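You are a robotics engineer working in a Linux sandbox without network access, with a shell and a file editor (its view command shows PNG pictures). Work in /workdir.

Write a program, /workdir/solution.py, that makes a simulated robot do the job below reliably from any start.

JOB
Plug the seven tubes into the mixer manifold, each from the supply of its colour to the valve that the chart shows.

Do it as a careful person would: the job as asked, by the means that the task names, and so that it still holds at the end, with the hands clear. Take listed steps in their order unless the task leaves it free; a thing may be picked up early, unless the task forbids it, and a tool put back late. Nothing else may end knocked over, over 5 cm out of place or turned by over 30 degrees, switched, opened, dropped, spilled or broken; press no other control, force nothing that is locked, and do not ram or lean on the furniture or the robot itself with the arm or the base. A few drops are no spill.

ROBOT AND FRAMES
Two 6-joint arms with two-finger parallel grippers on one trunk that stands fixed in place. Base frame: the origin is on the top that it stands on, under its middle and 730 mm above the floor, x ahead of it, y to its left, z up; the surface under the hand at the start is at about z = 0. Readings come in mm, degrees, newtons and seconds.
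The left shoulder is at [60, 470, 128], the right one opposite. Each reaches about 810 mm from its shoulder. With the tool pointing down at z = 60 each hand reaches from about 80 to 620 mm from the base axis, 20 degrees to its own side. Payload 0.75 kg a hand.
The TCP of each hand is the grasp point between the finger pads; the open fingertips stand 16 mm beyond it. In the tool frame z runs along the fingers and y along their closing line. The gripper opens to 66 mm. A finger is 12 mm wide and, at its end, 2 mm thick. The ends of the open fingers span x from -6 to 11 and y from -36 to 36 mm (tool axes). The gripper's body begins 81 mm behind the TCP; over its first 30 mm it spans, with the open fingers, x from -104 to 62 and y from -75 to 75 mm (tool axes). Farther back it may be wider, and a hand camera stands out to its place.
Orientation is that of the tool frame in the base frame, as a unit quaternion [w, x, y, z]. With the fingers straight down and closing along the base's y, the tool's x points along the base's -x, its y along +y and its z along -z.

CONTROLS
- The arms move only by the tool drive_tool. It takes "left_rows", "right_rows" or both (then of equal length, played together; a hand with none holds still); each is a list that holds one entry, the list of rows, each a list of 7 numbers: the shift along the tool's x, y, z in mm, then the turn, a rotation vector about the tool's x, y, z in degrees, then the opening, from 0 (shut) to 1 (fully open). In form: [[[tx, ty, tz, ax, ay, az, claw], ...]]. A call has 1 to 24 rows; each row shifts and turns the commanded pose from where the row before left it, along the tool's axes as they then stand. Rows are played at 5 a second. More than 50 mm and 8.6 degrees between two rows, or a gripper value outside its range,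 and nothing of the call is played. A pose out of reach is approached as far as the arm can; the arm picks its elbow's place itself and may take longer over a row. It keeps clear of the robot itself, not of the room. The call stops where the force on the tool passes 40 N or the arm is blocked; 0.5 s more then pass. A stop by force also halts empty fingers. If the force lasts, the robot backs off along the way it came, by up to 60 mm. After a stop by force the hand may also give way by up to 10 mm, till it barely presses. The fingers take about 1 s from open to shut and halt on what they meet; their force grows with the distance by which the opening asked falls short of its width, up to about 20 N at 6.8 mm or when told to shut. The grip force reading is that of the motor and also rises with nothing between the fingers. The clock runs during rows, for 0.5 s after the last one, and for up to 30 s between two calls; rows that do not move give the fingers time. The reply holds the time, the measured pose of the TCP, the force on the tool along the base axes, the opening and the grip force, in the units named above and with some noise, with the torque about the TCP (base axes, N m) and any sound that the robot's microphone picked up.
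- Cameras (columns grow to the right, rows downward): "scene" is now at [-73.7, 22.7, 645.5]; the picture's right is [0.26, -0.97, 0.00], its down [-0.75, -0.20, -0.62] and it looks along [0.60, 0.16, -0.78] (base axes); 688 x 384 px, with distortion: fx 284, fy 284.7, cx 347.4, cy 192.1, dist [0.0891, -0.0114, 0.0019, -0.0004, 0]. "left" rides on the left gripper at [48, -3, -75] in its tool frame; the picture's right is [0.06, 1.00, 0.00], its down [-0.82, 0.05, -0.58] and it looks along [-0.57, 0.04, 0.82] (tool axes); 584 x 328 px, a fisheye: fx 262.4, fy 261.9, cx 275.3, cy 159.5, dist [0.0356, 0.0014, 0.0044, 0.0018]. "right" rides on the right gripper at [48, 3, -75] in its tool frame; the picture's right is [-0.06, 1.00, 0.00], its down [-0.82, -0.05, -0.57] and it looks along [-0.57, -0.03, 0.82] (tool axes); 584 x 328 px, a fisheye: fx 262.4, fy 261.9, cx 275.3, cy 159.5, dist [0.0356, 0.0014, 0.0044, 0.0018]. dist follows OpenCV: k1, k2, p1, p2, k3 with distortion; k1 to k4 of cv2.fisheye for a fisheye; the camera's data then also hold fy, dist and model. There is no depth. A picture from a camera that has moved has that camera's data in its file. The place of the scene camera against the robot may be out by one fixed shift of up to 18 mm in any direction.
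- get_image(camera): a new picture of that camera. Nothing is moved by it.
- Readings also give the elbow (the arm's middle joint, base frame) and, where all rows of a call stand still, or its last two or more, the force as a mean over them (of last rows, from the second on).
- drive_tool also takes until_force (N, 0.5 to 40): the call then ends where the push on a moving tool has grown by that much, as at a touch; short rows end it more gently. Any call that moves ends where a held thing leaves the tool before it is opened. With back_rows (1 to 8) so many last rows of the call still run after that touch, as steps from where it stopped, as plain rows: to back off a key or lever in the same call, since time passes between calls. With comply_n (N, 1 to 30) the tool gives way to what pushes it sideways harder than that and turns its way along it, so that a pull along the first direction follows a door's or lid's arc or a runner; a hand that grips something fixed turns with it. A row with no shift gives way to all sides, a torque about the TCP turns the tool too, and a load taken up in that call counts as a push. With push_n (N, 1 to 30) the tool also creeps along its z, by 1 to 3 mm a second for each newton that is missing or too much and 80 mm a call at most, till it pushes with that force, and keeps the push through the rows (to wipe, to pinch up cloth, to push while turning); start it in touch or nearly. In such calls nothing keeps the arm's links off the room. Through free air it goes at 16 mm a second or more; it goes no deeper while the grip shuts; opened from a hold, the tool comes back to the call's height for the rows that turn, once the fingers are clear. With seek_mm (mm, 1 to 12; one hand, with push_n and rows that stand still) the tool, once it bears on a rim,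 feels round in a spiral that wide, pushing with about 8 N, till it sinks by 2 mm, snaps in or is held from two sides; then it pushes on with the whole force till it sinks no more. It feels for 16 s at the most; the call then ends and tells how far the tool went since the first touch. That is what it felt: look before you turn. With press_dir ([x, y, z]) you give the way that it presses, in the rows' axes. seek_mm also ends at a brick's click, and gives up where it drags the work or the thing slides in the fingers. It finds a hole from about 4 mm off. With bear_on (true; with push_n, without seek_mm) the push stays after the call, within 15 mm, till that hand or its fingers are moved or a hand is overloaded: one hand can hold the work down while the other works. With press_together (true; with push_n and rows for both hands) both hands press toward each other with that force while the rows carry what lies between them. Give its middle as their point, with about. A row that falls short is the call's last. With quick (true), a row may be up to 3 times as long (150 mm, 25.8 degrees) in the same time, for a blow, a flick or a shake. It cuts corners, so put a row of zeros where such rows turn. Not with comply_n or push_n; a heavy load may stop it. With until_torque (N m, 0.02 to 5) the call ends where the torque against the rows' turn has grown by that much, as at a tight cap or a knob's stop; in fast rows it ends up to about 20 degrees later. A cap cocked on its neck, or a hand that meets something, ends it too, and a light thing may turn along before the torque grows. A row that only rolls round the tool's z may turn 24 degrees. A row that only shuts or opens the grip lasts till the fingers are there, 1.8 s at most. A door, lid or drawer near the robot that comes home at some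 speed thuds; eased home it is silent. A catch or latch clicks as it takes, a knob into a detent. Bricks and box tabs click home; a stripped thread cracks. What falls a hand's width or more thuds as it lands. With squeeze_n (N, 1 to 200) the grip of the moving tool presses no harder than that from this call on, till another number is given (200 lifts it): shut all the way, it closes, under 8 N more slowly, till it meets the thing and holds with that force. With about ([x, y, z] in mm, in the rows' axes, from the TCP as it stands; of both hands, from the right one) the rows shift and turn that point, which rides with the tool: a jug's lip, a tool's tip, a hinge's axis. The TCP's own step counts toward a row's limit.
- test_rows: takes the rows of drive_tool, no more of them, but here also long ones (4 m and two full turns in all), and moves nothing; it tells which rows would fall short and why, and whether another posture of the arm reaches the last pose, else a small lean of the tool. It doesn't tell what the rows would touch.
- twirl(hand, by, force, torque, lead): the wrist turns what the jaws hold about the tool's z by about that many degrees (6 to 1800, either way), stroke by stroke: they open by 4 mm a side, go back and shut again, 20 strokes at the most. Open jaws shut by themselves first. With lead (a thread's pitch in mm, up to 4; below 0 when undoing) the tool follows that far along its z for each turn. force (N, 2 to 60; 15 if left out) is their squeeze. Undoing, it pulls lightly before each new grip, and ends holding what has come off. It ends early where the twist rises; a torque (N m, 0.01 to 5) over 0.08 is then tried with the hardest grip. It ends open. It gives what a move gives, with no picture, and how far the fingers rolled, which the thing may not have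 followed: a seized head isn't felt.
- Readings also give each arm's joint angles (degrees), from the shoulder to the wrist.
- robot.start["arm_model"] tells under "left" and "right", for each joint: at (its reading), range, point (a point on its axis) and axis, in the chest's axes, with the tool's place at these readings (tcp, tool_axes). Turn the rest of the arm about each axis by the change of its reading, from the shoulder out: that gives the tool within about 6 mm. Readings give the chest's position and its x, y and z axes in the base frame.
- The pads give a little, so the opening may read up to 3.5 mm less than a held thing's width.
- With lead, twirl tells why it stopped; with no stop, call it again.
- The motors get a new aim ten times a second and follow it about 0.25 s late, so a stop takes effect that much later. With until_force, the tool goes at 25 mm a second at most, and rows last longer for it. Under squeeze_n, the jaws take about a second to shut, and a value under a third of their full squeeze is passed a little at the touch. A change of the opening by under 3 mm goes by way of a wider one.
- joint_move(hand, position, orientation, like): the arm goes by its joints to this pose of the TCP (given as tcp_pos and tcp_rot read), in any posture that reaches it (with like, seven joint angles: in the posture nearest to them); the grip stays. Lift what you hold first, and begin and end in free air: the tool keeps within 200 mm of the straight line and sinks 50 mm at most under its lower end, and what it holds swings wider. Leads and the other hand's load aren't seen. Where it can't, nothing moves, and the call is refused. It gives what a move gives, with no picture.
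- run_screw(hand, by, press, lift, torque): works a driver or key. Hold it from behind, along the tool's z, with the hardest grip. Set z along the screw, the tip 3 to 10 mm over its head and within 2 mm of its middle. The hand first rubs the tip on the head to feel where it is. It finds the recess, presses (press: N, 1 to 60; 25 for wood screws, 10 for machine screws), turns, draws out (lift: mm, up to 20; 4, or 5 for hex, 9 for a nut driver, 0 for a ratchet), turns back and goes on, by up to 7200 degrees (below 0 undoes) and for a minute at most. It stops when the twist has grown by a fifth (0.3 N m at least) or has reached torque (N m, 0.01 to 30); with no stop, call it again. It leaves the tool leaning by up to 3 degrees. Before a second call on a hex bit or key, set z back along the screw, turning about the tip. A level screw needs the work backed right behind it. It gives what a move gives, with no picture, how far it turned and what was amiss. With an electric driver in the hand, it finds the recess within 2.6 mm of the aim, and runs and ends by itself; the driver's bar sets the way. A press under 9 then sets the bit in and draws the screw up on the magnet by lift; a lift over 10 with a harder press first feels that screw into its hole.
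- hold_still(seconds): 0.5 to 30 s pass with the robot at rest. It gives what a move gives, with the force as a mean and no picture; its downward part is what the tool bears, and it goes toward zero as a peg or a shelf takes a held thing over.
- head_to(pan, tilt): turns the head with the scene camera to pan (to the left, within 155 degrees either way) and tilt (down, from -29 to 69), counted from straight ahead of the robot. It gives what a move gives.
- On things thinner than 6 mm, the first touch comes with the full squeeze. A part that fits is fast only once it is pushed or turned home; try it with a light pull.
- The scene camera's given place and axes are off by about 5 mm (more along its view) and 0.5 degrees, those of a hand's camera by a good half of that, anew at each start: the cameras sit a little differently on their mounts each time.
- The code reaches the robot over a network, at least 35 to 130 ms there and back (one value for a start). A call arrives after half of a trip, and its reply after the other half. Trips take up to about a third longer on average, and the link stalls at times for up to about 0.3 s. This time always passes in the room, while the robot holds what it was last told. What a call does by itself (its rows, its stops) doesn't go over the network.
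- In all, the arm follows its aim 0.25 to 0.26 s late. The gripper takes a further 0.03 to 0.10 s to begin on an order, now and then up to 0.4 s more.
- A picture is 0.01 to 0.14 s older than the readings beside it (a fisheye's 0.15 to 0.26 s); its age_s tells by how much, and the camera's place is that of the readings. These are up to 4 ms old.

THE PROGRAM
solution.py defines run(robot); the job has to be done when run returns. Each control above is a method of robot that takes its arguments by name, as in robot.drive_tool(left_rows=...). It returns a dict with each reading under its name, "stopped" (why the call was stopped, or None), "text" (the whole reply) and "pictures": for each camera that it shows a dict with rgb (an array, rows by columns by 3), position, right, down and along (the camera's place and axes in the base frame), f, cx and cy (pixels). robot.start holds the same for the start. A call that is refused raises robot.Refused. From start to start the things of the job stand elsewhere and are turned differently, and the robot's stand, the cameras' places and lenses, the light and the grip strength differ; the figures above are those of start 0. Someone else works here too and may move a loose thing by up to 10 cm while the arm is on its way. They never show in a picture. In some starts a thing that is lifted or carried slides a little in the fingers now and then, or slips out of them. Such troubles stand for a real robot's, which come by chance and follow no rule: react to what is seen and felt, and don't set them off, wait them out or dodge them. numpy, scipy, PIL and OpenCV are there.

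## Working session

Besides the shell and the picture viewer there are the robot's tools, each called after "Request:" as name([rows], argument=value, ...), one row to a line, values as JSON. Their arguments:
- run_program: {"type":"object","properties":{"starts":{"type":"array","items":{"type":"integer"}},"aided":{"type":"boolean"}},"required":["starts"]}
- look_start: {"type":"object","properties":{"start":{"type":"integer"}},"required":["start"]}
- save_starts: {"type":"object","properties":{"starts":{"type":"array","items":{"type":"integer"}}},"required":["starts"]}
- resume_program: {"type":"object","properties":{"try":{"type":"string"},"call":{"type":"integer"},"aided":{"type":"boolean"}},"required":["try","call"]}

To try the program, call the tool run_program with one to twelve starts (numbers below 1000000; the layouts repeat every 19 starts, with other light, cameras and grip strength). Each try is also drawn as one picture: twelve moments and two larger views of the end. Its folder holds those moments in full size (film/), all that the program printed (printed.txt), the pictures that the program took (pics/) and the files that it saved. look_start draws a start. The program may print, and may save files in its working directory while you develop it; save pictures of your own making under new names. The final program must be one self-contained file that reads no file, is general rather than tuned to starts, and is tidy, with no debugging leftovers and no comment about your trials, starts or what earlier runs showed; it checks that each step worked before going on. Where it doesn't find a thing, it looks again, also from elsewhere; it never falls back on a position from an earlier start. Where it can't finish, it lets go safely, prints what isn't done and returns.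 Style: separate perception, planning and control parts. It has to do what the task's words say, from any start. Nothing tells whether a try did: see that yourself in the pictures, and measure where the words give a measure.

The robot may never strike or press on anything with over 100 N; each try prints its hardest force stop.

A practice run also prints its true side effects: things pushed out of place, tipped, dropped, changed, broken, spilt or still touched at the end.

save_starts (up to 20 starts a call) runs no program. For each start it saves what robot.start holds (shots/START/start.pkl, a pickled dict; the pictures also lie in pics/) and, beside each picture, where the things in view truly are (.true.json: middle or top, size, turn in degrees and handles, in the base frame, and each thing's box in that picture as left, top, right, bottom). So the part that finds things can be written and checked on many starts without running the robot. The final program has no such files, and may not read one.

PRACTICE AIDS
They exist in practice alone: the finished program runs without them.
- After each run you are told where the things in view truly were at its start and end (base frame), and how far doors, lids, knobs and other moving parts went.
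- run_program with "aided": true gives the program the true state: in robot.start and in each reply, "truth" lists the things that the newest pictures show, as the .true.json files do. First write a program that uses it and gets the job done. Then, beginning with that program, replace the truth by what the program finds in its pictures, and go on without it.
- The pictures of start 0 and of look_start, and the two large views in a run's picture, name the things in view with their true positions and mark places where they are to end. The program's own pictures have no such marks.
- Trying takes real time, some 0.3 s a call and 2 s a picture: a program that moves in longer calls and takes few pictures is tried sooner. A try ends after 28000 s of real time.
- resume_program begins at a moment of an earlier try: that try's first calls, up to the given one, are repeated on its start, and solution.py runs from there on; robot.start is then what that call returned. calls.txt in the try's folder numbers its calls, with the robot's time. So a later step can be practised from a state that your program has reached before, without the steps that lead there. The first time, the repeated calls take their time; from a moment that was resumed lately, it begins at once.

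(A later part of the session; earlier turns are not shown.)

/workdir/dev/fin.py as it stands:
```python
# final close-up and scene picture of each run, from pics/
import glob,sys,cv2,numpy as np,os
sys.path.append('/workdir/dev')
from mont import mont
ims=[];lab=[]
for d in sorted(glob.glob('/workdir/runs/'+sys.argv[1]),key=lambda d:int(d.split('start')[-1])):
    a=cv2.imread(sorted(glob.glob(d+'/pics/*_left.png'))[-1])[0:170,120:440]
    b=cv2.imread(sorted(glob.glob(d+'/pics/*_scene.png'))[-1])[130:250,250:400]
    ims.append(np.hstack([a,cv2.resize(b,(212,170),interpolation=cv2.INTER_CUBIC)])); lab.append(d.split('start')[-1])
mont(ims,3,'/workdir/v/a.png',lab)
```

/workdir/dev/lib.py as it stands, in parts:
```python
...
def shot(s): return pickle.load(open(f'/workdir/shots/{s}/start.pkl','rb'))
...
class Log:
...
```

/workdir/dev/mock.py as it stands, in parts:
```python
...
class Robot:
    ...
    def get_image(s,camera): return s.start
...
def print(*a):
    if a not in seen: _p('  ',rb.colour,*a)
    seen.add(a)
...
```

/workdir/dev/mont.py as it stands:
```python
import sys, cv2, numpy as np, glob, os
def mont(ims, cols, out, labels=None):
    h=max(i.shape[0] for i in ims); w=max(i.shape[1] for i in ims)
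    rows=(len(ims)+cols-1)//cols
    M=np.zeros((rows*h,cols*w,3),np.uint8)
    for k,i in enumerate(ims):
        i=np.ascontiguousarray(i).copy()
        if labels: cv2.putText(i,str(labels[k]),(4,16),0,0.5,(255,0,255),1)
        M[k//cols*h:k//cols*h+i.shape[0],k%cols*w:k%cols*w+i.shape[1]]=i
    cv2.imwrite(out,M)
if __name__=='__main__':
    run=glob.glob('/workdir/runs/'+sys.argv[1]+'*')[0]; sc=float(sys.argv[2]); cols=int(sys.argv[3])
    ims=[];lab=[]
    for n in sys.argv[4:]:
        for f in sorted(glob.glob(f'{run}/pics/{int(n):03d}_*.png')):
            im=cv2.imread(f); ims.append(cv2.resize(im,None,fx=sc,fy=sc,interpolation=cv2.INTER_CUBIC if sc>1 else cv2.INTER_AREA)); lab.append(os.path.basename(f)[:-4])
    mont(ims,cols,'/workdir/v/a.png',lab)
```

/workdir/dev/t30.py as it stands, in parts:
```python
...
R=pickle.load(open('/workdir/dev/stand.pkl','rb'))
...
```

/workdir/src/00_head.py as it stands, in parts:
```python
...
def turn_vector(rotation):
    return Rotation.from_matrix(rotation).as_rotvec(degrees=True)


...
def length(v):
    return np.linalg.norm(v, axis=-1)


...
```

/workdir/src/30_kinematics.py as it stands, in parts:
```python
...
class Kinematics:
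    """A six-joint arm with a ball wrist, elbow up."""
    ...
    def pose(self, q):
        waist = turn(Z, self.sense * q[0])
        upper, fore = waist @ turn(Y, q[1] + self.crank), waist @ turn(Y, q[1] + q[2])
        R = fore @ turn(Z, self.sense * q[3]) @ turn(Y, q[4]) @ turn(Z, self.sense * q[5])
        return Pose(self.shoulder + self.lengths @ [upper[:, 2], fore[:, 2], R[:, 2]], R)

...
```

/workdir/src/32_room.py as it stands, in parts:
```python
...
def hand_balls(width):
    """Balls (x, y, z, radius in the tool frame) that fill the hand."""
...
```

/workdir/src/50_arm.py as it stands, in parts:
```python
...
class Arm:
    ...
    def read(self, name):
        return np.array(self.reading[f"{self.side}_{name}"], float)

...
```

Request:
run_program(starts=[3042,3748,4454,5162,5866,6572,7276,7961,8667,9374,10081,10789])

```text
start 3042: the program ran to its end; ended at 1099 s after 759 calls; force stops 0; side effects: none; picture: runs/046_start3042/film.png
truly, at the start (base frame, mm): brown tube middle [285.0, 392.0, 24.0]; brown plug middle [223.0, 496.0, 8.0], turned -149.0 degrees; brown plug middle [345.0, 287.0, 42.0], turned -151.0 degrees; white tube middle [340.0, -124.0, 5.0]; white plug middle [221.0, -99.0, 7.0], turned 78.0 degrees; white plug middle [460.0, -149.0, 7.0], turned 78.0 degrees; yellow tube middle [305.0, 405.0, 11.0]; yellow plug middle [199.0, 345.0, 8.0], turned -61.0 degrees; yellow plug middle [410.0, 467.0, 7.0], turned -59.0 degrees; green tube middle [389.0, 1.0, 5.0]; green plug middle [267.0, 5.0, 7.0], turned 88.0 degrees; green plug middle [510.0, -3.0, 7.0], turned 88.0 degrees; orange tube middle [367.0, 387.0, 6.0]; orange plug middle [245.0, 392.0, 8.0], turned -4.0 degrees; orange plug middle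 [489.0, 375.0, 8.0], turned 174.0 degrees; blue tube middle [288.0, -24.0, 5.0]
truly, at the end (base frame, mm): brown tube middle [383.0, 269.0, 105.0]; brown plug middle [349.0, 227.0, 41.0], turned 167.0 degrees; brown plug middle [415.0, 308.0, 40.0], turned 3.0 degrees; white tube middle [378.0, 284.0, 105.0]; white plug middle [418.0, 270.0, 40.0], turned 179.0 degrees; white plug middle [343.0, 302.0, 40.0], turned 11.0 degrees; yellow tube middle [389.0, 212.0, 107.0]; yellow plug middle [352.0, 189.0, 40.0], turned 139.0 degrees; yellow plug middle [422.0, 232.0, 41.0], turned 2.0 degrees; green tube middle [389.0, 231.0, 104.0]; green plug middle [424.0, 194.0, 41.0], turned -179.0 degrees; green plug middle [346.0, 264.0, 41.0], turned -14.0 degrees; orange tube middle [395.0, 117.0, 105.0]; orange plug middle [362.0, 76.0, 40.0], turned -179.0 degrees; orange plug middle [427.0, 156.0, 40.0], turned 2.0 degrees; blue tube middle [389.0, 133.0, 105.0]
Setback: the fingers missed the white plug.
All seven tubes are plugged in as the chart shows.

start 3748: the program ran to its end; ended at 967 s after 645 calls; force stops 0; side effects: none; picture: runs/046_start3748/film.png
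truly, at the start (base frame, mm): brown tube middle [194.0, 357.0, 6.0]; brown plug middle [82.0, 309.0, 7.0], turned 115.0 degrees; brown plug middle [310.0, 397.0, 7.0], turned 109.0 degrees; white tube middle [284.0, -105.0, 5.0]; white plug middle [162.0, -110.0, 7.0], turned 92.0 degrees; white plug middle [406.0, -101.0, 7.0], turned 92.0 degrees; yellow tube middle [322.0, 554.0, 5.0]; yellow plug middle [201.0, 569.0, 7.0], turned 83.0 degrees; yellow plug middle [443.0, 539.0, 7.0], turned 83.0 degrees; green tube middle [238.0, 20.0, 5.0]; green plug middle [116.0, 35.0, 7.0], turned 83.0 degrees; green plug middle [359.0, 6.0, 7.0], turned 83.0 degrees; orange tube middle [206.0, 354.0, 9.0]; orange plug middle [84.0, 346.0, 8.0], turned 95.0 degrees; orange plug middle [328.0, 357.0, 8.0], turned 90.0 degrees; blue tube middle [281.0, -41.0, 5.0]
truly, at the end (base frame, mm): brown tube middle [275.0, 254.0, 105.0]; brown plug middle [235.0, 220.0, 41.0], turned 141.0 degrees; brown plug middle [313.0, 288.0, 40.0], turned 2.0 degrees; white tube middle [273.0, 271.0, 105.0]; white plug middle [310.0, 251.0, 40.0], turned 179.0 degrees; white plug middle [241.0, 295.0, 41.0], turned 9.0 degrees; yellow tube middle [272.0, 197.0, 106.0]; yellow plug middle [231.0, 182.0, 40.0], turned 168.0 degrees; yellow plug middle [307.0, 213.0, 40.0], turned -43.0 degrees; green tube middle [274.0, 216.0, 103.0]; green plug middle [303.0, 175.0, 40.0], turned -136.0 degrees; green plug middle [238.0, 257.0, 40.0], turned -36.0 degrees; orange tube middle [262.0, 105.0, 105.0]; orange plug middle [222.0, 69.0, 40.0], turned 173.0 degrees; orange plug middle [300.0, 137.0, 40.0], turned 2.0 degrees; blue tube middle [258.0, 124.0, 106.0]
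All seven tubes are plugged in as the chart shows.

start 4454: the program ran to its end; ended at 1192 s after 779 calls; force stops 1, the hardest at 48 N; side effects: none; picture: runs/046_start4454/film.png
truly, at the start (base frame, mm): brown tube middle [220.0, 338.0, 6.0]; brown plug middle [109.0, 288.0, 7.0], turned 114.0 degrees; brown plug middle [331.0, 388.0, 8.0], turned 115.0 degrees; white tube middle [267.0, -118.0, 6.0]; white plug middle [160.0, -176.0, 7.0], turned 118.0 degrees; white plug middle [374.0, -58.0, 8.0], turned 120.0 degrees; yellow tube middle [409.0, 530.0, 5.0]; yellow plug middle [287.0, 522.0, 7.0], turned 94.0 degrees; yellow plug middle [531.0, 538.0, 7.0], turned 94.0 degrees; green tube middle [329.0, 115.0, 6.0]; green plug middle [207.0, 115.0, 21.0], turned 89.0 degrees; green plug middle [453.0, 115.0, 18.0], turned 94.0 degrees; orange tube middle [315.0, 374.0, 5.0]; orange plug middle [193.0, 379.0, 7.0], turned 88.0 degrees; orange plug middle [437.0, 369.0, 7.0], turned 88.0 degrees; blue tube middle [331.0, -79.0, 5.0]
truly, at the end (base frame, mm): brown tube middle [338.0, 273.0, 104.0]; brown plug middle [373.0, 310.0, 40.0], turned 93.0 degrees; brown plug middle [298.0, 237.0, 40.0], turned 47.0 degrees; white tube middle [333.0, 294.0, 105.0]; white plug middle [371.0, 272.0, 40.0], turned -180.0 degrees; white plug middle [301.0, 313.0, 40.0], turned 38.0 degrees; yellow tube middle [333.0, 218.0, 106.0]; yellow plug middle [296.0, 199.0, 41.0], turned -134.0 degrees; yellow plug middle [370.0, 234.0, 40.0], turned -45.0 degrees; green tube middle [337.0, 233.0, 103.0]; green plug middle [368.0, 196.0, 40.0], turned 133.0 degrees; green plug middle [299.0, 275.0, 40.0], turned 85.0 degrees; orange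 tube middle [329.0, 123.0, 105.0]; orange plug middle [291.0, 86.0, 40.0], turned 152.0 degrees; orange plug middle [366.0, 158.0, 40.0], turned 92.0 degrees; blue tube middle [327.0, 138.0, 105.0]
Setback: the right arm fell short: stopped in row 10 (left hand): the arm was blocked; the commanded pose is now the measured one.
Setback: the left arm fell short: stopped in row 1 (left hand): the force on the tool passed its limit at 48 N (the readings are from after the stop); the commanded pose is now the measured one.
All seven tubes are plugged in as the chart shows.

start 5162: the program ran to its end; ended at 1075 s after 695 calls; force stops 0; side effects: none; picture: runs/046_start5162/film.png
truly, at the start (base frame, mm): brown tube middle [363.0, 417.0, 5.0]; brown plug middle [241.0, 416.0, 7.0], turned 90.0 degrees; brown plug middle [485.0, 418.0, 7.0], turned 90.0 degrees; white tube middle [324.0, -92.0, 5.0]; white plug middle [202.0, -94.0, 7.0], turned 91.0 degrees; white plug middle [446.0, -90.0, 7.0], turned 91.0 degrees; yellow tube middle [306.0, 489.0, 5.0]; yellow plug middle [187.0, 460.0, 7.0], turned 104.0 degrees; yellow plug middle [424.0, 518.0, 7.0], turned 104.0 degrees; green tube middle [476.0, -20.0, 8.0]; green plug middle [355.0, -27.0, 8.0], turned 92.0 degrees; green plug middle [598.0, -14.0, 7.0], turned 93.0 degrees; orange tube middle [337.0, 346.0, 5.0]; orange plug middle [217.0, 323.0, 7.0], turned 101.0 degrees; orange plug middle [456.0, 370.0, 7.0], turned 101.0 degrees; blue tube middle [326.0, 11.0, 5.0]
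truly, at the end (base frame, mm): brown tube middle [363.0, 270.0, 104.0]; brown plug middle [330.0, 228.0, 40.0], turned -164.0 degrees; brown plug middle [394.0, 311.0, 40.0], turned -44.0 degrees; white tube middle [357.0, 288.0, 105.0]; white plug middle [398.0, 273.0, 40.0], turned 179.0 degrees; white plug middle [322.0, 304.0, 40.0], turned -8.0 degrees; yellow tube middle [370.0, 214.0, 106.0]; yellow plug middle [334.0, 190.0, 40.0], turned -170.0 degrees; yellow plug middle [402.0, 235.0, 40.0], turned -44.0 degrees; green tube middle [369.0, 232.0, 104.0]; green plug middle [406.0, 198.0, 41.0], turned -179.0 degrees; green plug middle [326.0, 266.0, 41.0], turned 1.0 degrees; orange tube middle [380.0, 115.0, 105.0]; orange plug middle [346.0, 77.0, 41.0], turned 47.0 degrees; orange plug middle [410.0, 159.0, 40.0], turned 135.0 degrees; blue tube middle [373.0, 135.0, 105.0]
All seven tubes are plugged in as the chart shows.

start 5866: the program ran to its end; ended at 1212 s after 800 calls; force stops 0; side effects: none; picture: runs/046_start5866/film.png
truly, at the start (base frame, mm): brown tube middle [288.0, 309.0, 30.0]; brown plug middle [224.0, 210.0, 11.0], turned 138.0 degrees; brown plug middle [355.0, 407.0, 11.0], turned 152.0 degrees; white tube middle [405.0, -131.0, 5.0]; white plug middle [284.0, -126.0, 7.0], turned 87.0 degrees; white plug middle [527.0, -137.0, 7.0], turned 87.0 degrees; yellow tube middle [307.0, 474.0, 5.0]; yellow plug middle [192.0, 433.0, 7.0], turned 110.0 degrees; yellow plug middle [422.0, 516.0, 7.0], turned 110.0 degrees; green tube middle [375.0, 18.0, 24.0]; green plug middle [266.0, 69.0, 43.0], turned 67.0 degrees; green plug middle [486.0, -30.0, 9.0], turned 69.0 degrees; orange tube middle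 [382.0, 397.0, 5.0]; orange plug middle [261.0, 406.0, 8.0], turned 84.0 degrees; orange plug middle [504.0, 390.0, 7.0], turned 88.0 degrees; blue tube middle [362.0, 10.0, 4.0]
truly, at the end (base frame, mm): brown tube middle [351.0, 288.0, 105.0]; brown plug middle [311.0, 251.0, 40.0], turned -179.0 degrees; brown plug middle [387.0, 323.0, 41.0], turned -44.0 degrees; white tube middle [347.0, 307.0, 106.0]; white plug middle [385.0, 285.0, 41.0], turned 177.0 degrees; white plug middle [315.0, 327.0, 40.0], turned 21.0 degrees; yellow tube middle [347.0, 231.0, 106.0]; yellow plug middle [309.0, 213.0, 41.0], turned -126.0 degrees; yellow plug middle [383.0, 247.0, 40.0], turned -45.0 degrees; green tube middle [351.0, 249.0, 103.0]; green plug middle [381.0, 210.0, 40.0], turned -179.0 degrees; green plug middle [313.0, 289.0, 40.0], turned 8.0 degrees; orange tube middle [342.0, 136.0, 105.0]; orange plug middle [303.0, 100.0, 40.0], turned -133.0 degrees; orange plug middle [379.0, 171.0, 40.0], turned -45.0 degrees; blue tube middle [339.0, 153.0, 105.0]
All seven tubes are plugged in as the chart shows.

start 6572: the program ran to its end; ended at 1104 s after 723 calls; force stops 0; side effects: none; picture: runs/046_start6572/film.png
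truly, at the start (base frame, mm): brown tube middle [525.0, 453.0, 7.0]; brown plug middle [407.0, 484.0, 8.0], turned 74.0 degrees; brown plug middle [644.0, 426.0, 7.0], turned 78.0 degrees; white tube middle [335.0, -122.0, 5.0]; white plug middle [218.0, -158.0, 7.0], turned 107.0 degrees; white plug middle [451.0, -86.0, 7.0], turned 107.0 degrees; yellow tube middle [299.0, 489.0, 5.0]; yellow plug middle [179.0, 468.0, 7.0], turned 100.0 degrees; yellow plug middle [420.0, 510.0, 7.0], turned 99.0 degrees; green tube middle [313.0, -11.0, 5.0]; green plug middle [191.0, -15.0, 7.0], turned 92.0 degrees; green plug middle [435.0, -7.0, 7.0], turned 92.0 degrees; orange tube middle [550.0, 445.0, 12.0]; orange plug middle [464.0, 358.0, 8.0], turned -135.0 degrees; orange plug middle [642.0, 523.0, 8.0], turned 40.0 degrees; blue tube middle [467.0, -63.0, 5.0]
truly, at the end (base frame, mm): brown tube middle [425.0, 263.0, 104.0]; brown plug middle [383.0, 229.0, 40.0], turned -135.0 degrees; brown plug middle [464.0, 294.0, 40.0], turned -74.0 degrees; white tube middle [422.0, 282.0, 105.0]; white plug middle [459.0, 257.0, 40.0], turned -166.0 degrees; white plug middle [392.0, 304.0, 40.0], turned -16.0 degrees; yellow tube middle [418.0, 207.0, 106.0]; yellow plug middle [377.0, 191.0, 40.0], turned 168.0 degrees; yellow plug middle [454.0, 219.0, 40.0], turned -33.0 degrees; green tube middle [422.0, 225.0, 103.0]; green plug middle [449.0, 182.0, 40.0], turned -173.0 degrees; green plug middle [387.0, 267.0, 40.0], turned -4.0 degrees; orange tube middle [403.0, 112.0, 106.0]; orange plug middle [362.0, 79.0, 41.0], turned -143.0 degrees; orange plug middle [443.0, 143.0, 41.0], turned -39.0 degrees; blue tube middle [399.0, 127.0, 105.0]
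All seven tubes are plugged in as the chart shows.

start 7276: the program ran to its end; ended at 983 s after 655 calls; force stops 0; side effects: none; picture: runs/046_start7276/film.png
truly, at the start (base frame, mm): brown tube middle [290.0, 395.0, 5.0]; brown plug middle [168.0, 385.0, 7.0], turned 95.0 degrees; brown plug middle [411.0, 405.0, 7.0], turned 95.0 degrees; white tube middle [341.0, -128.0, 5.0]; white plug middle [219.0, -138.0, 7.0], turned 95.0 degrees; white plug middle [462.0, -117.0, 7.0], turned 95.0 degrees; yellow tube middle [419.0, 494.0, 5.0]; yellow plug middle [326.0, 416.0, 7.0], turned 128.0 degrees; yellow plug middle [506.0, 579.0, 7.0], turned 136.0 degrees; green tube middle [347.0, 24.0, 5.0]; green plug middle [226.0, 45.0, 7.0], turned 80.0 degrees; green plug middle [467.0, 2.0, 7.0], turned 80.0 degrees; orange tube middle [353.0, 373.0, 5.0]; orange plug middle [231.0, 367.0, 7.0], turned 93.0 degrees; orange plug middle [475.0, 379.0, 7.0], turned 93.0 degrees; blue tube middle [343.0, -60.0, 5.0]
truly, at the end (base frame, mm): brown tube middle [349.0, 257.0, 105.0]; brown plug middle [317.0, 217.0, 41.0], turned -134.0 degrees; brown plug middle [383.0, 297.0, 40.0], turned -46.0 degrees; white tube middle [344.0, 273.0, 105.0]; white plug middle [386.0, 259.0, 40.0], turned -180.0 degrees; white plug middle [311.0, 292.0, 41.0], turned -12.0 degrees; yellow tube middle [355.0, 201.0, 106.0]; yellow plug middle [319.0, 179.0, 40.0], turned -136.0 degrees; yellow plug middle [389.0, 221.0, 40.0], turned -45.0 degrees; green tube middle [354.0, 217.0, 104.0]; green plug middle [391.0, 184.0, 40.0], turned -45.0 degrees; green plug middle [314.0, 255.0, 41.0], turned -134.0 degrees; orange tube middle [361.0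, 106.0, 105.0]; orange plug middle [327.0, 66.0, 40.0], turned -131.0 degrees; orange plug middle [393.0, 145.0, 40.0], turned -43.0 degrees; blue tube middle [356.0, 123.0, 105.0]
All seven tubes are plugged in as the chart shows.

start 7961: the program ran to its end; ended at 1022 s after 645 calls; force stops 0; side effects: none; picture: runs/046_start7961/film.png
truly, at the start (base frame, mm): brown tube middle [448.0, 405.0, 5.0]; brown plug middle [327.0, 399.0, 7.0], turned 94.0 degrees; brown plug middle [570.0, 409.0, 7.0], turned 91.0 degrees; white tube middle [261.0, -110.0, 5.0]; white plug middle [140.0, -128.0, 7.0], turned 98.0 degrees; white plug middle [382.0, -93.0, 7.0], turned 98.0 degrees; yellow tube middle [481.0, 481.0, 5.0]; yellow plug middle [359.0, 475.0, 7.0], turned 93.0 degrees; yellow plug middle [603.0, 487.0, 7.0], turned 93.0 degrees; green tube middle [349.0, -2.0, 5.0]; green plug middle [227.0, 1.0, 7.0], turned 89.0 degrees; green plug middle [471.0, -5.0, 7.0], turned 89.0 degrees; orange tube middle [366.0, 370.0, 5.0]; orange plug middle [244.0, 368.0, 7.0], turned 91.0 degrees; orange plug middle [488.0, 373.0, 7.0], turned 91.0 degrees; blue tube middle [369.0, -52.0, 5.0]
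truly, at the end (base frame, mm): brown tube middle [402.0, 251.0, 105.0]; brown plug middle [366.0, 212.0, 40.0], turned -134.0 degrees; brown plug middle [436.0, 289.0, 40.0], turned -43.0 degrees; white tube middle [398.0, 268.0, 105.0]; white plug middle [437.0, 251.0, 40.0], turned 180.0 degrees; white plug middle [363.0, 287.0, 40.0], turned 2.0 degrees; yellow tube middle [404.0, 195.0, 106.0]; yellow plug middle [367.0, 173.0, 40.0], turned -153.0 degrees; yellow plug middle [438.0, 213.0, 40.0], turned -45.0 degrees; green tube middle [405.0, 212.0, 103.0]; green plug middle [439.0, 176.0, 40.0], turned 180.0 degrees; green plug middle [365.0, 249.0, 40.0], turned -47.0 degrees; orange tube middle [406.0, 100.0, 105.0]; orange plug middle [371.0, 60.0, 40.0], turned -133.0 degrees; orange plug middle [440.0, 137.0, 40.0], turned -43.0 degrees; blue tube middle [401.0, 117.0, 105.0]
All seven tubes are plugged in as the chart shows.

start 8667: the program ran to its end; ended at 971 s after 650 calls; force stops 0; side effects: none; picture: runs/046_start8667/film.png
truly, at the start (base frame, mm): brown tube middle [302.0, 408.0, 5.0]; brown plug middle [181.0, 394.0, 7.0], turned 97.0 degrees; brown plug middle [424.0, 422.0, 7.0], turned 97.0 degrees; white tube middle [412.0, -128.0, 5.0]; white plug middle [297.0, -168.0, 7.0], turned 109.0 degrees; white plug middle [527.0, -87.0, 7.0], turned 109.0 degrees; yellow tube middle [307.0, 505.0, 5.0]; yellow plug middle [186.0, 494.0, 7.0], turned 95.0 degrees; yellow plug middle [428.0, 519.0, 7.0], turned 97.0 degrees; green tube middle [279.0, 23.0, 5.0]; green plug middle [160.0, 47.0, 7.0], turned 78.0 degrees; green plug middle [399.0, -2.0, 7.0], turned 78.0 degrees; orange tube middle [366.0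, 357.0, 5.0]; orange plug middle [246.0, 335.0, 7.0], turned 100.0 degrees; orange plug middle [486.0, 379.0, 7.0], turned 100.0 degrees; blue tube middle [351.0, -54.0, 5.0]
truly, at the end (base frame, mm): brown tube middle [425.0, 270.0, 105.0]; brown plug middle [383.0, 235.0, 41.0], turned -147.0 degrees; brown plug middle [464.0, 301.0, 40.0], turned -31.0 degrees; white tube middle [422.0, 286.0, 106.0]; white plug middle [460.0, 264.0, 41.0], turned -170.0 degrees; white plug middle [392.0, 310.0, 41.0], turned -15.0 degrees; yellow tube middle [418.0, 213.0, 106.0]; yellow plug middle [378.0, 197.0, 40.0], turned -135.0 degrees; yellow plug middle [455.0, 226.0, 40.0], turned -36.0 degrees; green tube middle [422.0, 232.0, 103.0]; green plug middle [450.0, 188.0, 40.0], turned 144.0 degrees; green plug middle [388.0, 272.0, 41.0], turned 43.0 degrees; orange tube middle [406.0, 119.0, 105.0]; orange plug middle [365.0, 84.0, 40.0], turned -136.0 degrees; orange plug middle [445.0, 150.0, 40.0], turned -45.0 degrees; blue tube middle [402.0, 136.0, 105.0]
All seven tubes are plugged in as the chart shows.

start 9374: the program ran to its end; ended at 1085 s after 719 calls; force stops 0; side effects: none; picture: runs/046_start9374/film.png
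truly, at the start (base frame, mm): brown tube middle [308.0, 441.0, 11.0]; brown plug middle [200.0, 497.0, 11.0], turned 25.0 degrees; brown plug middle [419.0, 391.0, 9.0], turned 50.0 degrees; white tube middle [358.0, -98.0, 5.0]; white plug middle [236.0, -103.0, 7.0], turned 93.0 degrees; white plug middle [480.0, -92.0, 7.0], turned 93.0 degrees; yellow tube middle [313.0, 441.0, 6.0]; yellow plug middle [205.0, 384.0, 7.0], turned 119.0 degrees; yellow plug middle [420.0, 498.0, 7.0], turned 117.0 degrees; green tube middle [303.0, 39.0, 5.0]; green plug middle [193.0, 92.0, 7.0], turned 61.0 degrees; green plug middle [418.0, -2.0, 7.0], turned 74.0 degrees; orange tube middle [450.0, 389.0, 5.0]; orange plug middle [330.0, 367.0, 7.0], turned 99.0 degrees; orange plug middle [569.0, 414.0, 7.0], turned 102.0 degrees; blue tube middle [460.0, -73.0, 5.0]
truly, at the end (base frame, mm): brown tube middle [376.0, 265.0, 104.0]; brown plug middle [338.0, 228.0, 40.0], turned -108.0 degrees; brown plug middle [411.0, 301.0, 40.0], turned -89.0 degrees; white tube middle [371.0, 285.0, 106.0]; white plug middle [411.0, 264.0, 41.0], turned -179.0 degrees; white plug middle [339.0, 304.0, 41.0], turned -17.0 degrees; yellow tube middle [375.0, 208.0, 106.0]; yellow plug middle [337.0, 189.0, 41.0], turned -88.0 degrees; yellow plug middle [410.0, 226.0, 40.0], turned -45.0 degrees; green tube middle [377.0, 227.0, 104.0]; green plug middle [409.0, 188.0, 41.0], turned -180.0 degrees; green plug middle [338.0, 265.0, 41.0], turned 1.0 degrees; orange tube middle [370.0, 106.0, 103.0]; orange plug middle [334.0, 75.0, 40.0], turned -134.0 degrees; orange plug middle [408.0, 149.0, 40.0], turned -42.0 degrees; blue tube middle [363.0, 127.0, 105.0]
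All seven tubes are plugged in as the chart shows.

start 10081: the program ran to its end; ended at 992 s after 665 calls; force stops 0; side effects: none; picture: runs/046_start10081/film.png
truly, at the start (base frame, mm): brown tube middle [319.0, 376.0, 5.0]; brown plug middle [221.0, 303.0, 7.0], turned 127.0 degrees; brown plug middle [418.0, 446.0, 7.0], turned 124.0 degrees; white tube middle [451.0, -126.0, 5.0]; white plug middle [334.0, -92.0, 7.0], turned 74.0 degrees; white plug middle [568.0, -160.0, 7.0], turned 74.0 degrees; yellow tube middle [469.0, 476.0, 5.0]; yellow plug middle [347.0, 475.0, 7.0], turned 90.0 degrees; yellow plug middle [591.0, 476.0, 7.0], turned 90.0 degrees; green tube middle [307.0, 13.0, 5.0]; green plug middle [185.0, 16.0, 7.0], turned 89.0 degrees; green plug middle [429.0, 10.0, 7.0], turned 89.0 degrees; orange tube middle [353.0, 419.0, 9.0]; orange plug middle [264.0, 502.0, 7.0], turned -134.0 degrees; orange plug middle [449.0, 345.0, 7.0], turned -126.0 degrees; blue tube middle [297.0, -42.0, 5.0]
truly, at the end (base frame, mm): brown tube middle [371.0, 271.0, 105.0]; brown plug middle [334.0, 232.0, 41.0], turned -147.0 degrees; brown plug middle [405.0, 309.0, 40.0], turned -44.0 degrees; white tube middle [366.0, 288.0, 105.0]; white plug middle [406.0, 271.0, 40.0], turned -179.0 degrees; white plug middle [332.0, 308.0, 40.0], turned 0.0 degrees; yellow tube middle [371.0, 215.0, 106.0]; yellow plug middle [335.0, 194.0, 40.0], turned -134.0 degrees; yellow plug middle [406.0, 233.0, 40.0], turned -44.0 degrees; green tube middle [373.0, 233.0, 103.0]; green plug middle [407.0, 195.0, 40.0], turned 133.0 degrees; green plug middle [333.0, 270.0, 40.0], turned 59.0 degrees; orange tube middle [374.0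, 117.0, 106.0]; orange plug middle [338.0, 80.0, 41.0], turned -89.0 degrees; orange plug middle [407.0, 157.0, 40.0], turned -87.0 degrees; blue tube middle [368.0, 136.0, 105.0]
All seven tubes are plugged in as the chart shows.

start 10789: the program ran to its end; ended at 1039 s after 663 calls; force stops 0; side effects: none; picture: runs/046_start10789/film.png
truly, at the start (base frame, mm): brown tube middle [331.0, 416.0, 5.0]; brown plug middle [209.0, 426.0, 7.0], turned 85.0 degrees; brown plug middle [452.0, 406.0, 7.0], turned 85.0 degrees; white tube middle [357.0, -133.0, 5.0]; white plug middle [237.0, -112.0, 7.0], turned 80.0 degrees; white plug middle [478.0, -154.0, 7.0], turned 80.0 degrees; yellow tube middle [446.0, 536.0, 5.0]; yellow plug middle [327.0, 566.0, 7.0], turned 76.0 degrees; yellow plug middle [564.0, 506.0, 7.0], turned 76.0 degrees; green tube middle [324.0, 1.0, 5.0]; green plug middle [202.0, 3.0, 7.0], turned 89.0 degrees; green plug middle [446.0, -1.0, 7.0], turned 89.0 degrees; orange tube middle [376.0, 363.0, 5.0]; orange plug middle [254.0, 367.0, 7.0], turned 88.0 degrees; orange plug middle [498.0, 360.0, 7.0], turned 88.0 degrees; blue tube middle [417.0, -59.0, 5.0]
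truly, at the end (base frame, mm): brown tube middle [344.0, 261.0, 105.0]; brown plug middle [315.0, 216.0, 41.0], turned -137.0 degrees; brown plug middle [371.0, 303.0, 41.0], turned -44.0 degrees; white tube middle [337.0, 278.0, 105.0]; white plug middle [379.0, 266.0, 40.0], turned 180.0 degrees; white plug middle [300.0, 290.0, 40.0], turned 17.0 degrees; yellow tube middle [355.0, 205.0, 106.0]; yellow plug middle [322.0, 178.0, 40.0], turned -163.0 degrees; yellow plug middle [386.0, 229.0, 40.0], turned -45.0 degrees; green tube middle [353.0, 222.0, 103.0]; green plug middle [393.0, 192.0, 40.0], turned 88.0 degrees; green plug middle [308.0, 252.0, 40.0], turned 92.0 degrees; orange tube middle [372.0, 112.0, 105.0]; orange plug middle [344.0, 67.0, 40.0], turned -171.0 degrees; orange plug middle [400.0, 154.0, 40.0], turned 1.0 degrees; blue tube middle [365.0, 127.0, 105.0]
Setback: the white plug has moved.
All seven tubes are plugged in as the chart shows.
```

```bash
cd /workdir; python3 dev/fin.py '046*'; ls runs/046_start4454; grep -n -i -e stop -e block runs/046_start4454/calls.txt | cut -c1-300 | head; sed -n '38,62p' runs/046_start4454/calls.txt | cut -c1-220
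```

```text
calls.txt
film
film.png
pics
printed.txt
solution.py
38 76.1 s get_image
39 77.6 s drive_tool
40 77.7 s get_image
41 80.8 s drive_tool
42 80.9 s get_image
43 82.2 s drive_tool
44 83.6 s drive_tool
45 84.4 s drive_tool
46 85.2 s drive_tool
47 85.9 s drive_tool
48 86.7 s drive_tool
49 87.5 s drive_tool
50 88.9 s drive_tool
51 93.1 s drive_tool
52 95.5 s drive_tool
53 96.3 s drive_tool
54 97.0 s drive_tool
55 97.8 s drive_tool
56 98.6 s drive_tool
57 99.5 s drive_tool
58 100.3 s drive_tool
59 101.1 s drive_tool
60 101.8 s drive_tool
61 103.8 s drive_tool
62 108.6 s drive_tool
```

View /workdir/v/a.png

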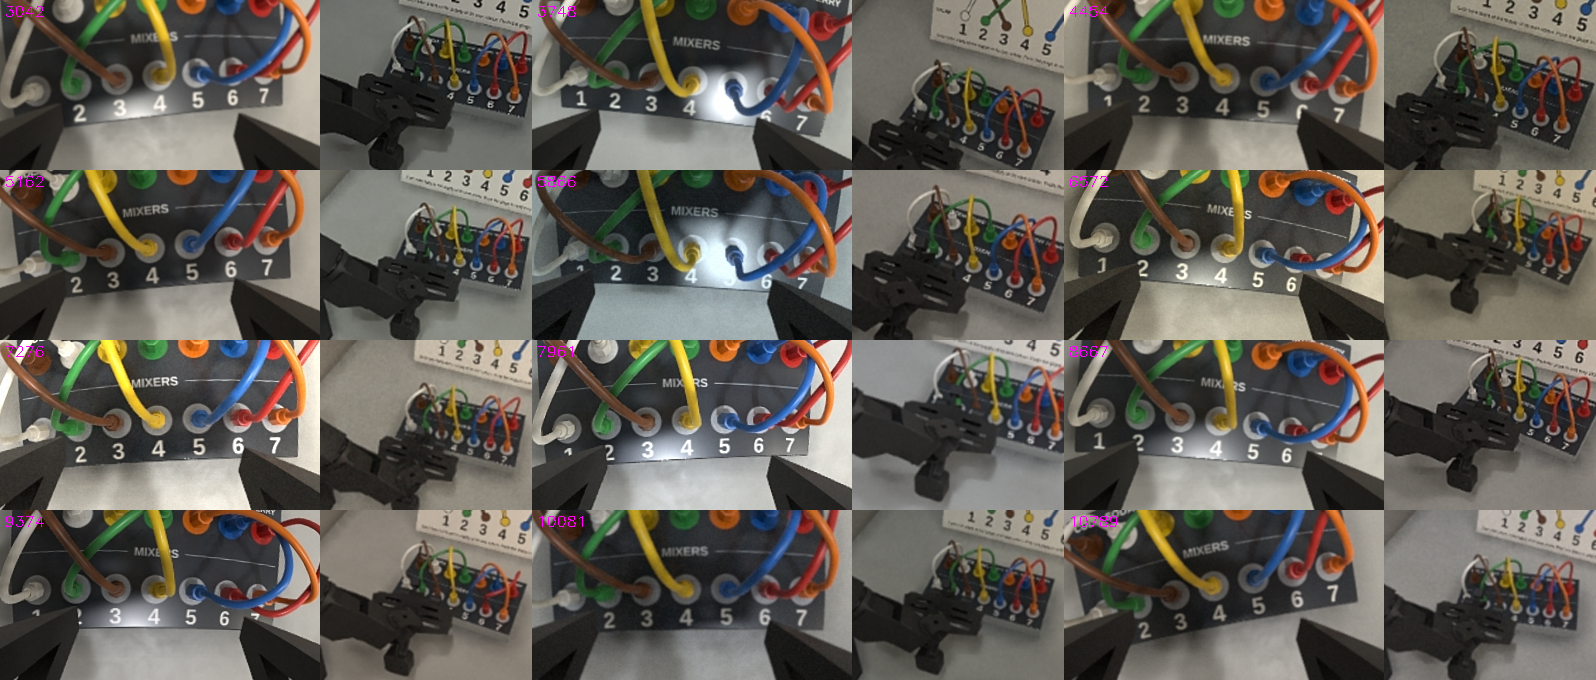

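```bash
cd /workdir && sed -n '62,175p' runs/046_start4454/calls.txt | awk '{printf "%s:%s%s ",$1,$2,($4=="drive_tool"?"":"("substr($4,1,5)")")}'; echo; ls runs/046_start4454/pics/*.png | xargs -n1 basename | sed 's/.png//' | head -70 | tr '\n' ' '; ls runs/046_start4454/film
```

```text
62:108.6 63:114.1 64:115.5 65:120.5 66:125.5 67:129.5 68:130.7 69:132.3 70:136.8 71:136.9(get_i) 72:141.8 73:141.9(get_i) 74:143.3 75:143.4(get_i) 76:150.3 77:151.3 78:151.4(get_i) 79:152.7 80:154.0 81:154.8 82:155.6 83:156.4 84:157.2 85:158.6 86:163.6 87:165.8 88:166.8 89:167.6 90:168.3 91:169.2 92:169.9 93:170.7 94:171.6 95:172.4 96:173.2 97:174.0 98:174.8 99:175.5 100:177.5 101:182.5 102:186.5 103:191.3 104:196.3 105:198.9 106:199.7(joint) 107:200.8 108:202.4 109:207.6 110:211.1 111:211.1(get_i) 112:212.5(get_i) 113:215.9 114:216.0(get_i) 115:217.4 116:217.5(get_i) 117:220.1 118:220.2(get_i) 119:221.9 120:223.3 121:224.4 122:225.4 123:226.2(joint) 124:229.2 125:229.3(get_i) 126:232.5 127:232.6(get_i) 128:234.0 129:234.1(get_i) 130:236.8 131:236.9(get_i) 132:238.2 133:239.6 134:240.4 135:241.2 136:242.0 137:242.8 138:244.1 139:246.5 140:251.6 141:254.3 142:255.7 143:257.3 144:259.2 145:259.3(get_i) 146:260.7 147:260.7(get_i) 148:264.2 149:265.4 150:265.5(get_i) 151:267.5 152:268.7 153:270.1 154:270.1(get_i) 155:275.8 156:279.5 157:280.3 158:280.4(get_i) 159:282.1 160:282.2(get_i) 161:283.5 162:284.5 163:285.2 164:286.6 165:287.4 166:288.2 167:289.0 168:289.8 169:290.5 170:291.3 171:292.5 172:294.1 173:294.2(get_i) 174:300.7 175:303.7 
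000_left 000_right 000_scene 001_left 002_right 008_scene 010_left 013_left 015_left 018_left 022_left 025_left 027_left 033_right 035_right 038_right 040_right 043_right 045_scene 047_left 050_left 052_left 089_scene 091_left 093_left 097_left 135_scene 136_scene 138_left 140_left 142_left 150_scene 152_left 154_left 156_left 172_left 174_left 177_left 182_left 186_left 188_left 202_scene 205_left 207_left 209_left 212_left 215_left 219_left 223_left 226_left 243_scene 245_right 247_right 249_right 251_right 253_right 255_right 257_right 277_scene 279_right 281_right 284_right 297_left 299_left 304_left 308_left 312_left 314_left 330_scene 333_left 00_0s.png
01_50s.png
02_115s.png
03_191s.png
04_270s.png
05_389s.png
06_531s.png
07_639s.png
08_769s.png
09_907s.png
10_1053s.png
11_1192s.png
```

```bash
cd /workdir && python3 - <<'E'
import sys; sys.path.append('dev')
from mont import mont
import cv2
d='runs/046_start4454/'
fs=['film/03_191s','pics/089_scene','pics/097_left','pics/135_scene','pics/138_left','pics/142_left']
ims=[cv2.resize(cv2.imread(d+f+'.png'),(620,348)) for f in fs]
mont(ims,3,'v/a.png',fs)
E
```

```text
(no output)
```

View /workdir/v/a.png

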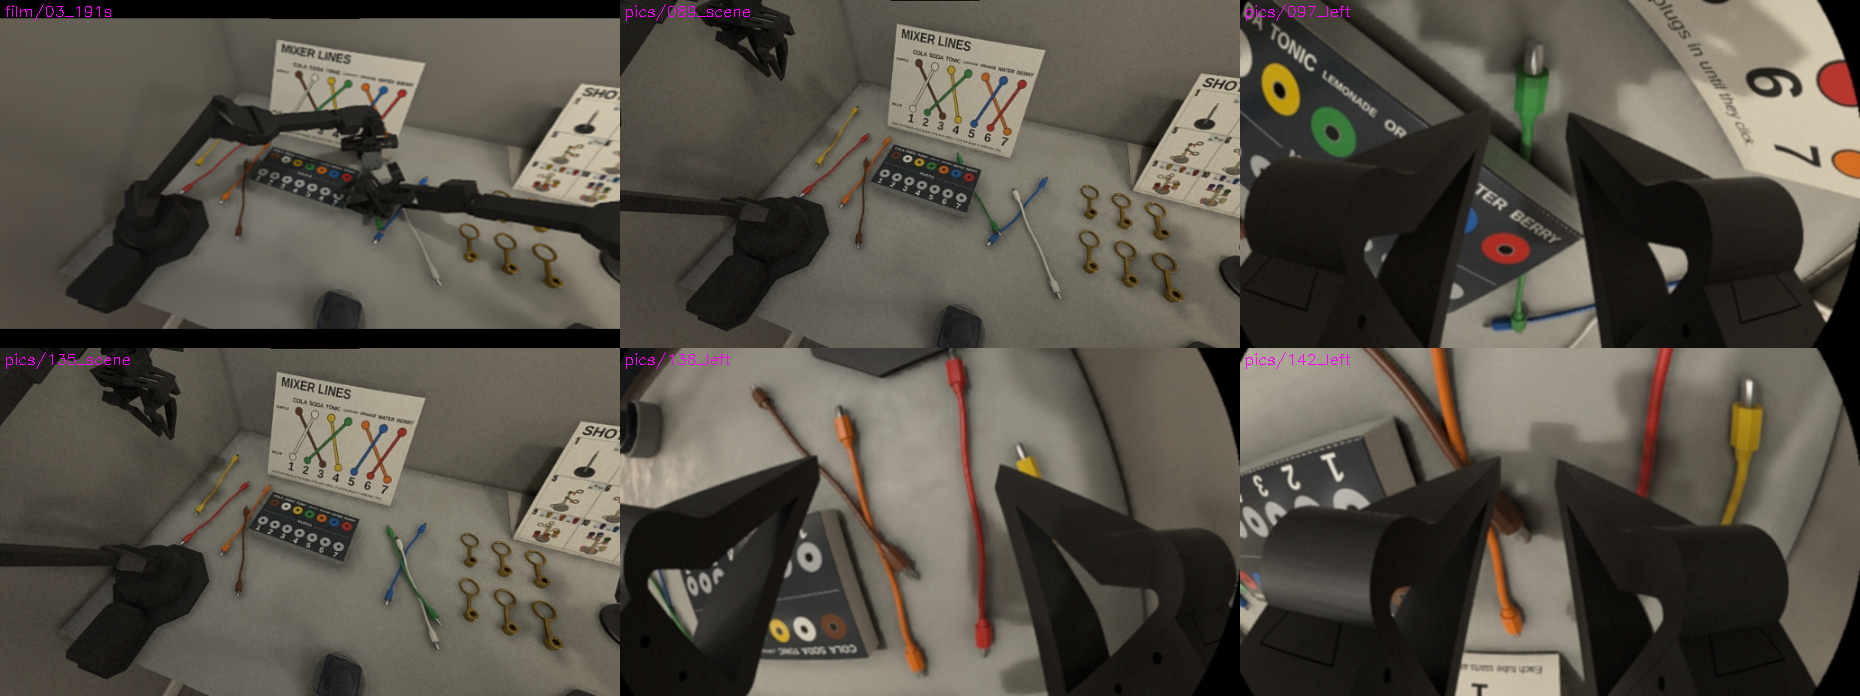

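```bash
cd /workdir && cat > dev/t35.py <<'E'
exec(open('/workdir/dev/lib.py').read())
K={s:Kinematics(shot(8),s) for s in('left','right')}
for run,n0 in (('044_start122',67),('043_start84',129)):
    L=Log(run); print(run)
    for m in L.d['moves']:
        if m[0]=='right' and (n0-3<m[1]<n0+9 or m[1] in (33,34,35)): print(m[1],m[2]-m[3],m[-1])
for run in ('045_start122','045_start27','045_start84','045_start160'):
    L=Log(run); P={}; o=[]
    for m in L.d['moves']:
        b=hand_balls(m[9]); P[m[0]]=(K[m[0]].pose(m[3])(b[:,:3]),b[:,3])
        if len(P)==2:
            (a,ra),(b,rb)=P['left'],P['right']; D=length(a[:,None]-b)-ra[:,None]-rb
            if D.min()<35: o.append('%d%s:%.0f%s'%(m[1],m[0][0],D.min(),tuple(map(int,np.unravel_index(D.argmin(),D.shape)))))
    print(run,*o[:3],'...',*o[-6:])
E=[]
for d in glob.glob('/workdir/runs/042*'):
    L=Log(os.path.basename(d)); E+=[(length(m[-1]),length(K[m[0]].pose(m[2]).p-K[m[0]].pose(m[3]).p),length(turn_vector(K[m[0]].pose(m[2]).R.T@K[m[0]].pose(m[3]).R))) for m in L.d['moves']]
print(np.percentile(E,[50,90,99,99.9,100],axis=0))
E
python3 dev/t35.py
```

```text
044_start122
33 [-0.05 -0.38 -0.18  0.81 -0.39 -0.32] [ 0.18 -1.57 -5.15]
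35 [-0.71 -0.21  0.1   0.87 -0.29 -0.06] [-3.52 -2.59  5.17]
68 [ 0.96 -0.46 -0.27  0.35  0.8   1.33] [ 8.32 -9.13  1.18]
74 [-0.9   1.44 -1.44  1.27  0.64 -1.19] [-5.36 -6.96  3.66]
043_start84
33 [ 0.09  0.7  -0.87 -0.13  0.36 -0.34] [-1.04 -0.89  2.55]
35 [ 0.37  0.74 -1.03 -0.27  0.41  0.56] [-5.58 -4.34  2.59]
130 [ 0.88  0.06 -0.02 -0.09 -0.22  3.38] [ 8.52 -4.66  5.71]
136 [ 0.2   3.47 -3.34  1.73  2.37  1.7 ] [ -4.22 -13.24   0.57]
045_start122 64l:6(17, 16) 66r:3(17, 6) 68r:3(17, 5) ... 64l:6(17, 16) 66r:3(17, 6) 68r:3(17, 5) 108r:19(17, 6) 110l:17(17, 6)
045_start27 71l:11(17, 16) 73r:8(17, 6) 75r:6(17, 5) ... 71l:11(17, 16) 73r:8(17, 6) 75r:6(17, 5) 120r:24(17, 6) 122l:17(17, 6)
045_start84 75l:7(17, 16) 77r:6(17, 6) 79r:6(17, 5) ... 75l:7(17, 16) 77r:6(17, 6) 79r:6(17, 5) 121r:21(17, 6) 123l:18(17, 6)
045_start160 66l:4(17, 16) 68r:1(17, 6) 70r:3(17, 5) ... 66l:4(17, 16) 68r:1(17, 6) 70r:3(17, 5) 107r:25(17, 6) 109l:17(17, 6)
[[ 1.84  4.76  0.77]
 [ 4.64 10.87  1.55]
 [10.08 23.56  2.71]
 [15.48 40.45  4.58]
 [60.25 61.86  6.02]]
```

```bash
cd /workdir && cat > solution.py <<'E'
def run(robot):
    print(robot.start["text"][:1200])
    for c in ("scene", "left", "right"):
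        robot.get_image(camera=c)
E
```

```text
(no output)
```

Request:
resume_program(try="046_start4454", call=104, aided=true)

```text
start 4454: the program ran to its end; ended at 197 s after 3 calls; force stops 0; side effects: mx tube lemonade b is still touched; mx tube lemonade a is still touched; mx tube lemonade is still touched; picture: runs/047_start4454/film.png
truly, at the start (base frame, mm): brown tube middle [220.0, 338.0, 6.0]; brown plug middle [109.0, 288.0, 7.0], turned 114.0 degrees; brown plug middle [331.0, 388.0, 8.0], turned 115.0 degrees; white tube middle [267.0, -118.0, 6.0]; white plug middle [160.0, -176.0, 7.0], turned 118.0 degrees; white plug middle [374.0, -58.0, 8.0], turned 120.0 degrees; yellow tube middle [409.0, 530.0, 5.0]; yellow plug middle [287.0, 522.0, 7.0], turned 94.0 degrees; yellow plug middle [531.0, 538.0, 7.0], turned 94.0 degrees; green tube middle [329.0, 115.0, 6.0]; green plug middle [207.0, 115.0, 21.0], turned 89.0 degrees; green plug middle [453.0, 115.0, 18.0], turned 94.0 degrees; orange tube middle [315.0, 374.0, 5.0]; orange plug middle [193.0, 379.0, 7.0], turned 88.0 degrees; orange plug middle [437.0, 369.0, 7.0], turned 88.0 degrees; blue tube middle [331.0, -79.0, 5.0]
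truly, at the end (base frame, mm): brown tube middle [220.0, 338.0, 6.0]; brown plug middle [109.0, 288.0, 7.0], turned 114.0 degrees; brown plug middle [331.0, 388.0, 8.0], turned 115.0 degrees; white tube middle [270.0, -121.0, 6.0]; white plug middle [161.0, -176.0, 7.0], turned 117.0 degrees; white plug middle [378.0, -64.0, 8.0], turned 118.0 degrees; yellow tube middle [409.0, 530.0, 5.0]; yellow plug middle [287.0, 522.0, 7.0], turned 94.0 degrees; green tube middle [350.0, -16.0, 27.0]; green plug middle [246.0, -76.0, 52.0], turned 122.0 degrees; green plug middle [459.0, 36.0, 17.0], turned 107.0 degrees; orange tube middle [315.0, 374.0, 5.0]; orange plug middle [193.0, 379.0, 7.0], turned 88.0 degrees; blue tube middle [332.0, -88.0, 5.0]; blue plug middle [212.0, -66.0, 7.0], turned 82.0 degrees; blue plug middle [449.0, -121.0, 7.0], turned 71.0 degrees
time: 196.3
left_tcp_pos: [459.8, 42.7, 22.9]
left_tcp_rot: [0.064, 0.988, 0.135, 0.026]
left_contact_force: [-4.2, 2.0, 0.3]
left_ft_torque: [-0.01, 0.02, -0.01]
left_width: 13.6
left_grasp_force: 28.0
left_joint angles: [46.3, 48.6, 0.0, 53.1, 1.9, 70.6, -118.7]
left_elbow: [243.0, 278.9, 281.9]
right_tcp_pos: [282.1, 11.1, 68.9]
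right_tcp_rot: [0.009, 0.024, 0.887, 0.46]
right_contact_force: [3.4, 3.3, -3.1]
right_ft_torque: [0.14, 0.03, 0.22]
right_width: 66.0
right_grasp_force: 0.0
right_joint angles: [56.0, 20.9, 0.0, 111.7, 96.4, 25.4, -26.0]
right_elbow: [150.9, -334.9, 386.9]
right joints allow a turn about the tool's z of: [200.0, -150.0]
chest position: [0.0, -0.0, 128.1]
chest axes: [[1.0, 0.0, 0.0], [0.0, 1.0, 0.0], [0.0, 0.0, 1.0]]
head pan, tilt: [19.9, 53.0]
```

Request:
resume_program(try="046_start4454", call=105, aided=true)

```text
start 4454: the program ran to its end; ended at 199 s after 3 calls; force stops 0; side effects: mx tube lemonade b is still touched; picture: runs/048_start4454/film.png
truly, at the start (base frame, mm): brown tube middle [220.0, 338.0, 6.0]; brown plug middle [109.0, 288.0, 7.0], turned 114.0 degrees; brown plug middle [331.0, 388.0, 8.0], turned 115.0 degrees; white tube middle [267.0, -118.0, 6.0]; white plug middle [160.0, -176.0, 7.0], turned 118.0 degrees; white plug middle [374.0, -58.0, 8.0], turned 120.0 degrees; yellow tube middle [409.0, 530.0, 5.0]; yellow plug middle [287.0, 522.0, 7.0], turned 94.0 degrees; yellow plug middle [531.0, 538.0, 7.0], turned 94.0 degrees; green tube middle [329.0, 115.0, 6.0]; green plug middle [207.0, 115.0, 21.0], turned 89.0 degrees; green plug middle [453.0, 115.0, 18.0], turned 94.0 degrees; orange tube middle [315.0, 374.0, 5.0]; orange plug middle [193.0, 379.0, 7.0], turned 88.0 degrees; orange plug middle [437.0, 369.0, 7.0], turned 88.0 degrees; blue tube middle [331.0, -79.0, 5.0]
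truly, at the end (base frame, mm): brown tube middle [220.0, 338.0, 6.0]; brown plug middle [109.0, 288.0, 7.0], turned 114.0 degrees; brown plug middle [331.0, 388.0, 8.0], turned 115.0 degrees; white tube middle [264.0, -118.0, 6.0]; white plug middle [156.0, -174.0, 7.0], turned 120.0 degrees; white plug middle [375.0, -67.0, 8.0], turned 114.0 degrees; yellow tube middle [409.0, 530.0, 5.0]; yellow plug middle [287.0, 522.0, 7.0], turned 94.0 degrees; green tube middle [290.0, -80.0, 36.0]; green plug middle [205.0, -161.0, 9.0], turned 138.0 degrees; green plug middle [392.0, -27.0, 30.0], turned 101.0 degrees; orange tube middle [315.0, 374.0, 5.0]; orange plug middle [193.0, 379.0, 7.0], turned 88.0 degrees; blue tube middle [332.0, -88.0, 5.0]; blue plug middle [212.0, -66.0, 7.0], turned 82.0 degrees; blue plug middle [449.0, -121.0, 7.0], turned 71.0 degrees
time: 198.9
left_tcp_pos: [400.1, -15.1, 34.1]
left_tcp_rot: [0.091, 0.992, 0.085, 0.016]
left_contact_force: [-3.6, 1.9, -1.7]
left_ft_torque: [0.06, -0.23, 0.02]
left_width: 13.9
left_grasp_force: 28.0
left_joint angles: [53.7, 48.1, 0.0, 52.2, 3.9, 69.9, -117.5]
left_elbow: [216.0, 257.9, 283.9]
right_tcp_pos: [260.7, -126.4, 162.1]
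right_tcp_rot: [-0.099, -0.234, 0.866, 0.43]
right_contact_force: [-0.6, -0.6, 1.6]
right_ft_torque: [-0.07, 0.04, 0.11]
right_width: 66.0
right_grasp_force: 0.0
right_joint angles: [36.5, 3.4, 0.0, 114.4, 58.2, 67.3, -20.6]
right_elbow: [121.9, -423.9, 423.9]
right joints allow a turn about the tool's z of: [190.0, -150.0]
chest position: [0.0, -0.0, 128.1]
chest axes: [[1.0, 0.0, 0.0], [0.0, 1.0, 0.0], [0.0, 0.0, 1.0]]
head pan, tilt: [19.9, 53.0]
heard: thud
stops so far: 1
stopped in row 10 (left hand): the arm was blocked; the commanded pose is now the measured one
```

```bash
cd /workdir && ls runs/047_start4454/pics/*.png runs/047_start4454/film | tail -20 | tr '\n' ' '; python3 - <<'E'
import sys,glob; sys.path.append('dev')
from mont import mont
import cv2
fs=sorted(glob.glob('runs/047_start4454/pics/*.png'))[-3:]
ims=[cv2.imread(f) for f in fs]
ims=[cv2.resize(i[150:310,290:574] if i.shape[1]==688 else i,(760,428),interpolation=cv2.INTER_CUBIC) for i in ims]
mont(ims,2,'v/a.png',[f[-13:] for f in fs])
E
```

```text
runs/047_start4454/pics/131_scene.png runs/047_start4454/pics/132_left.png runs/047_start4454/pics/133_right.png  runs/047_start4454/film: 00_0s.png 01_12s.png 02_33s.png 03_50s.png 04_71s.png 05_84s.png 06_101s.png 07_115s.png 08_142s.png 09_159s.png 10_191s.png 11_197s.png 
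```

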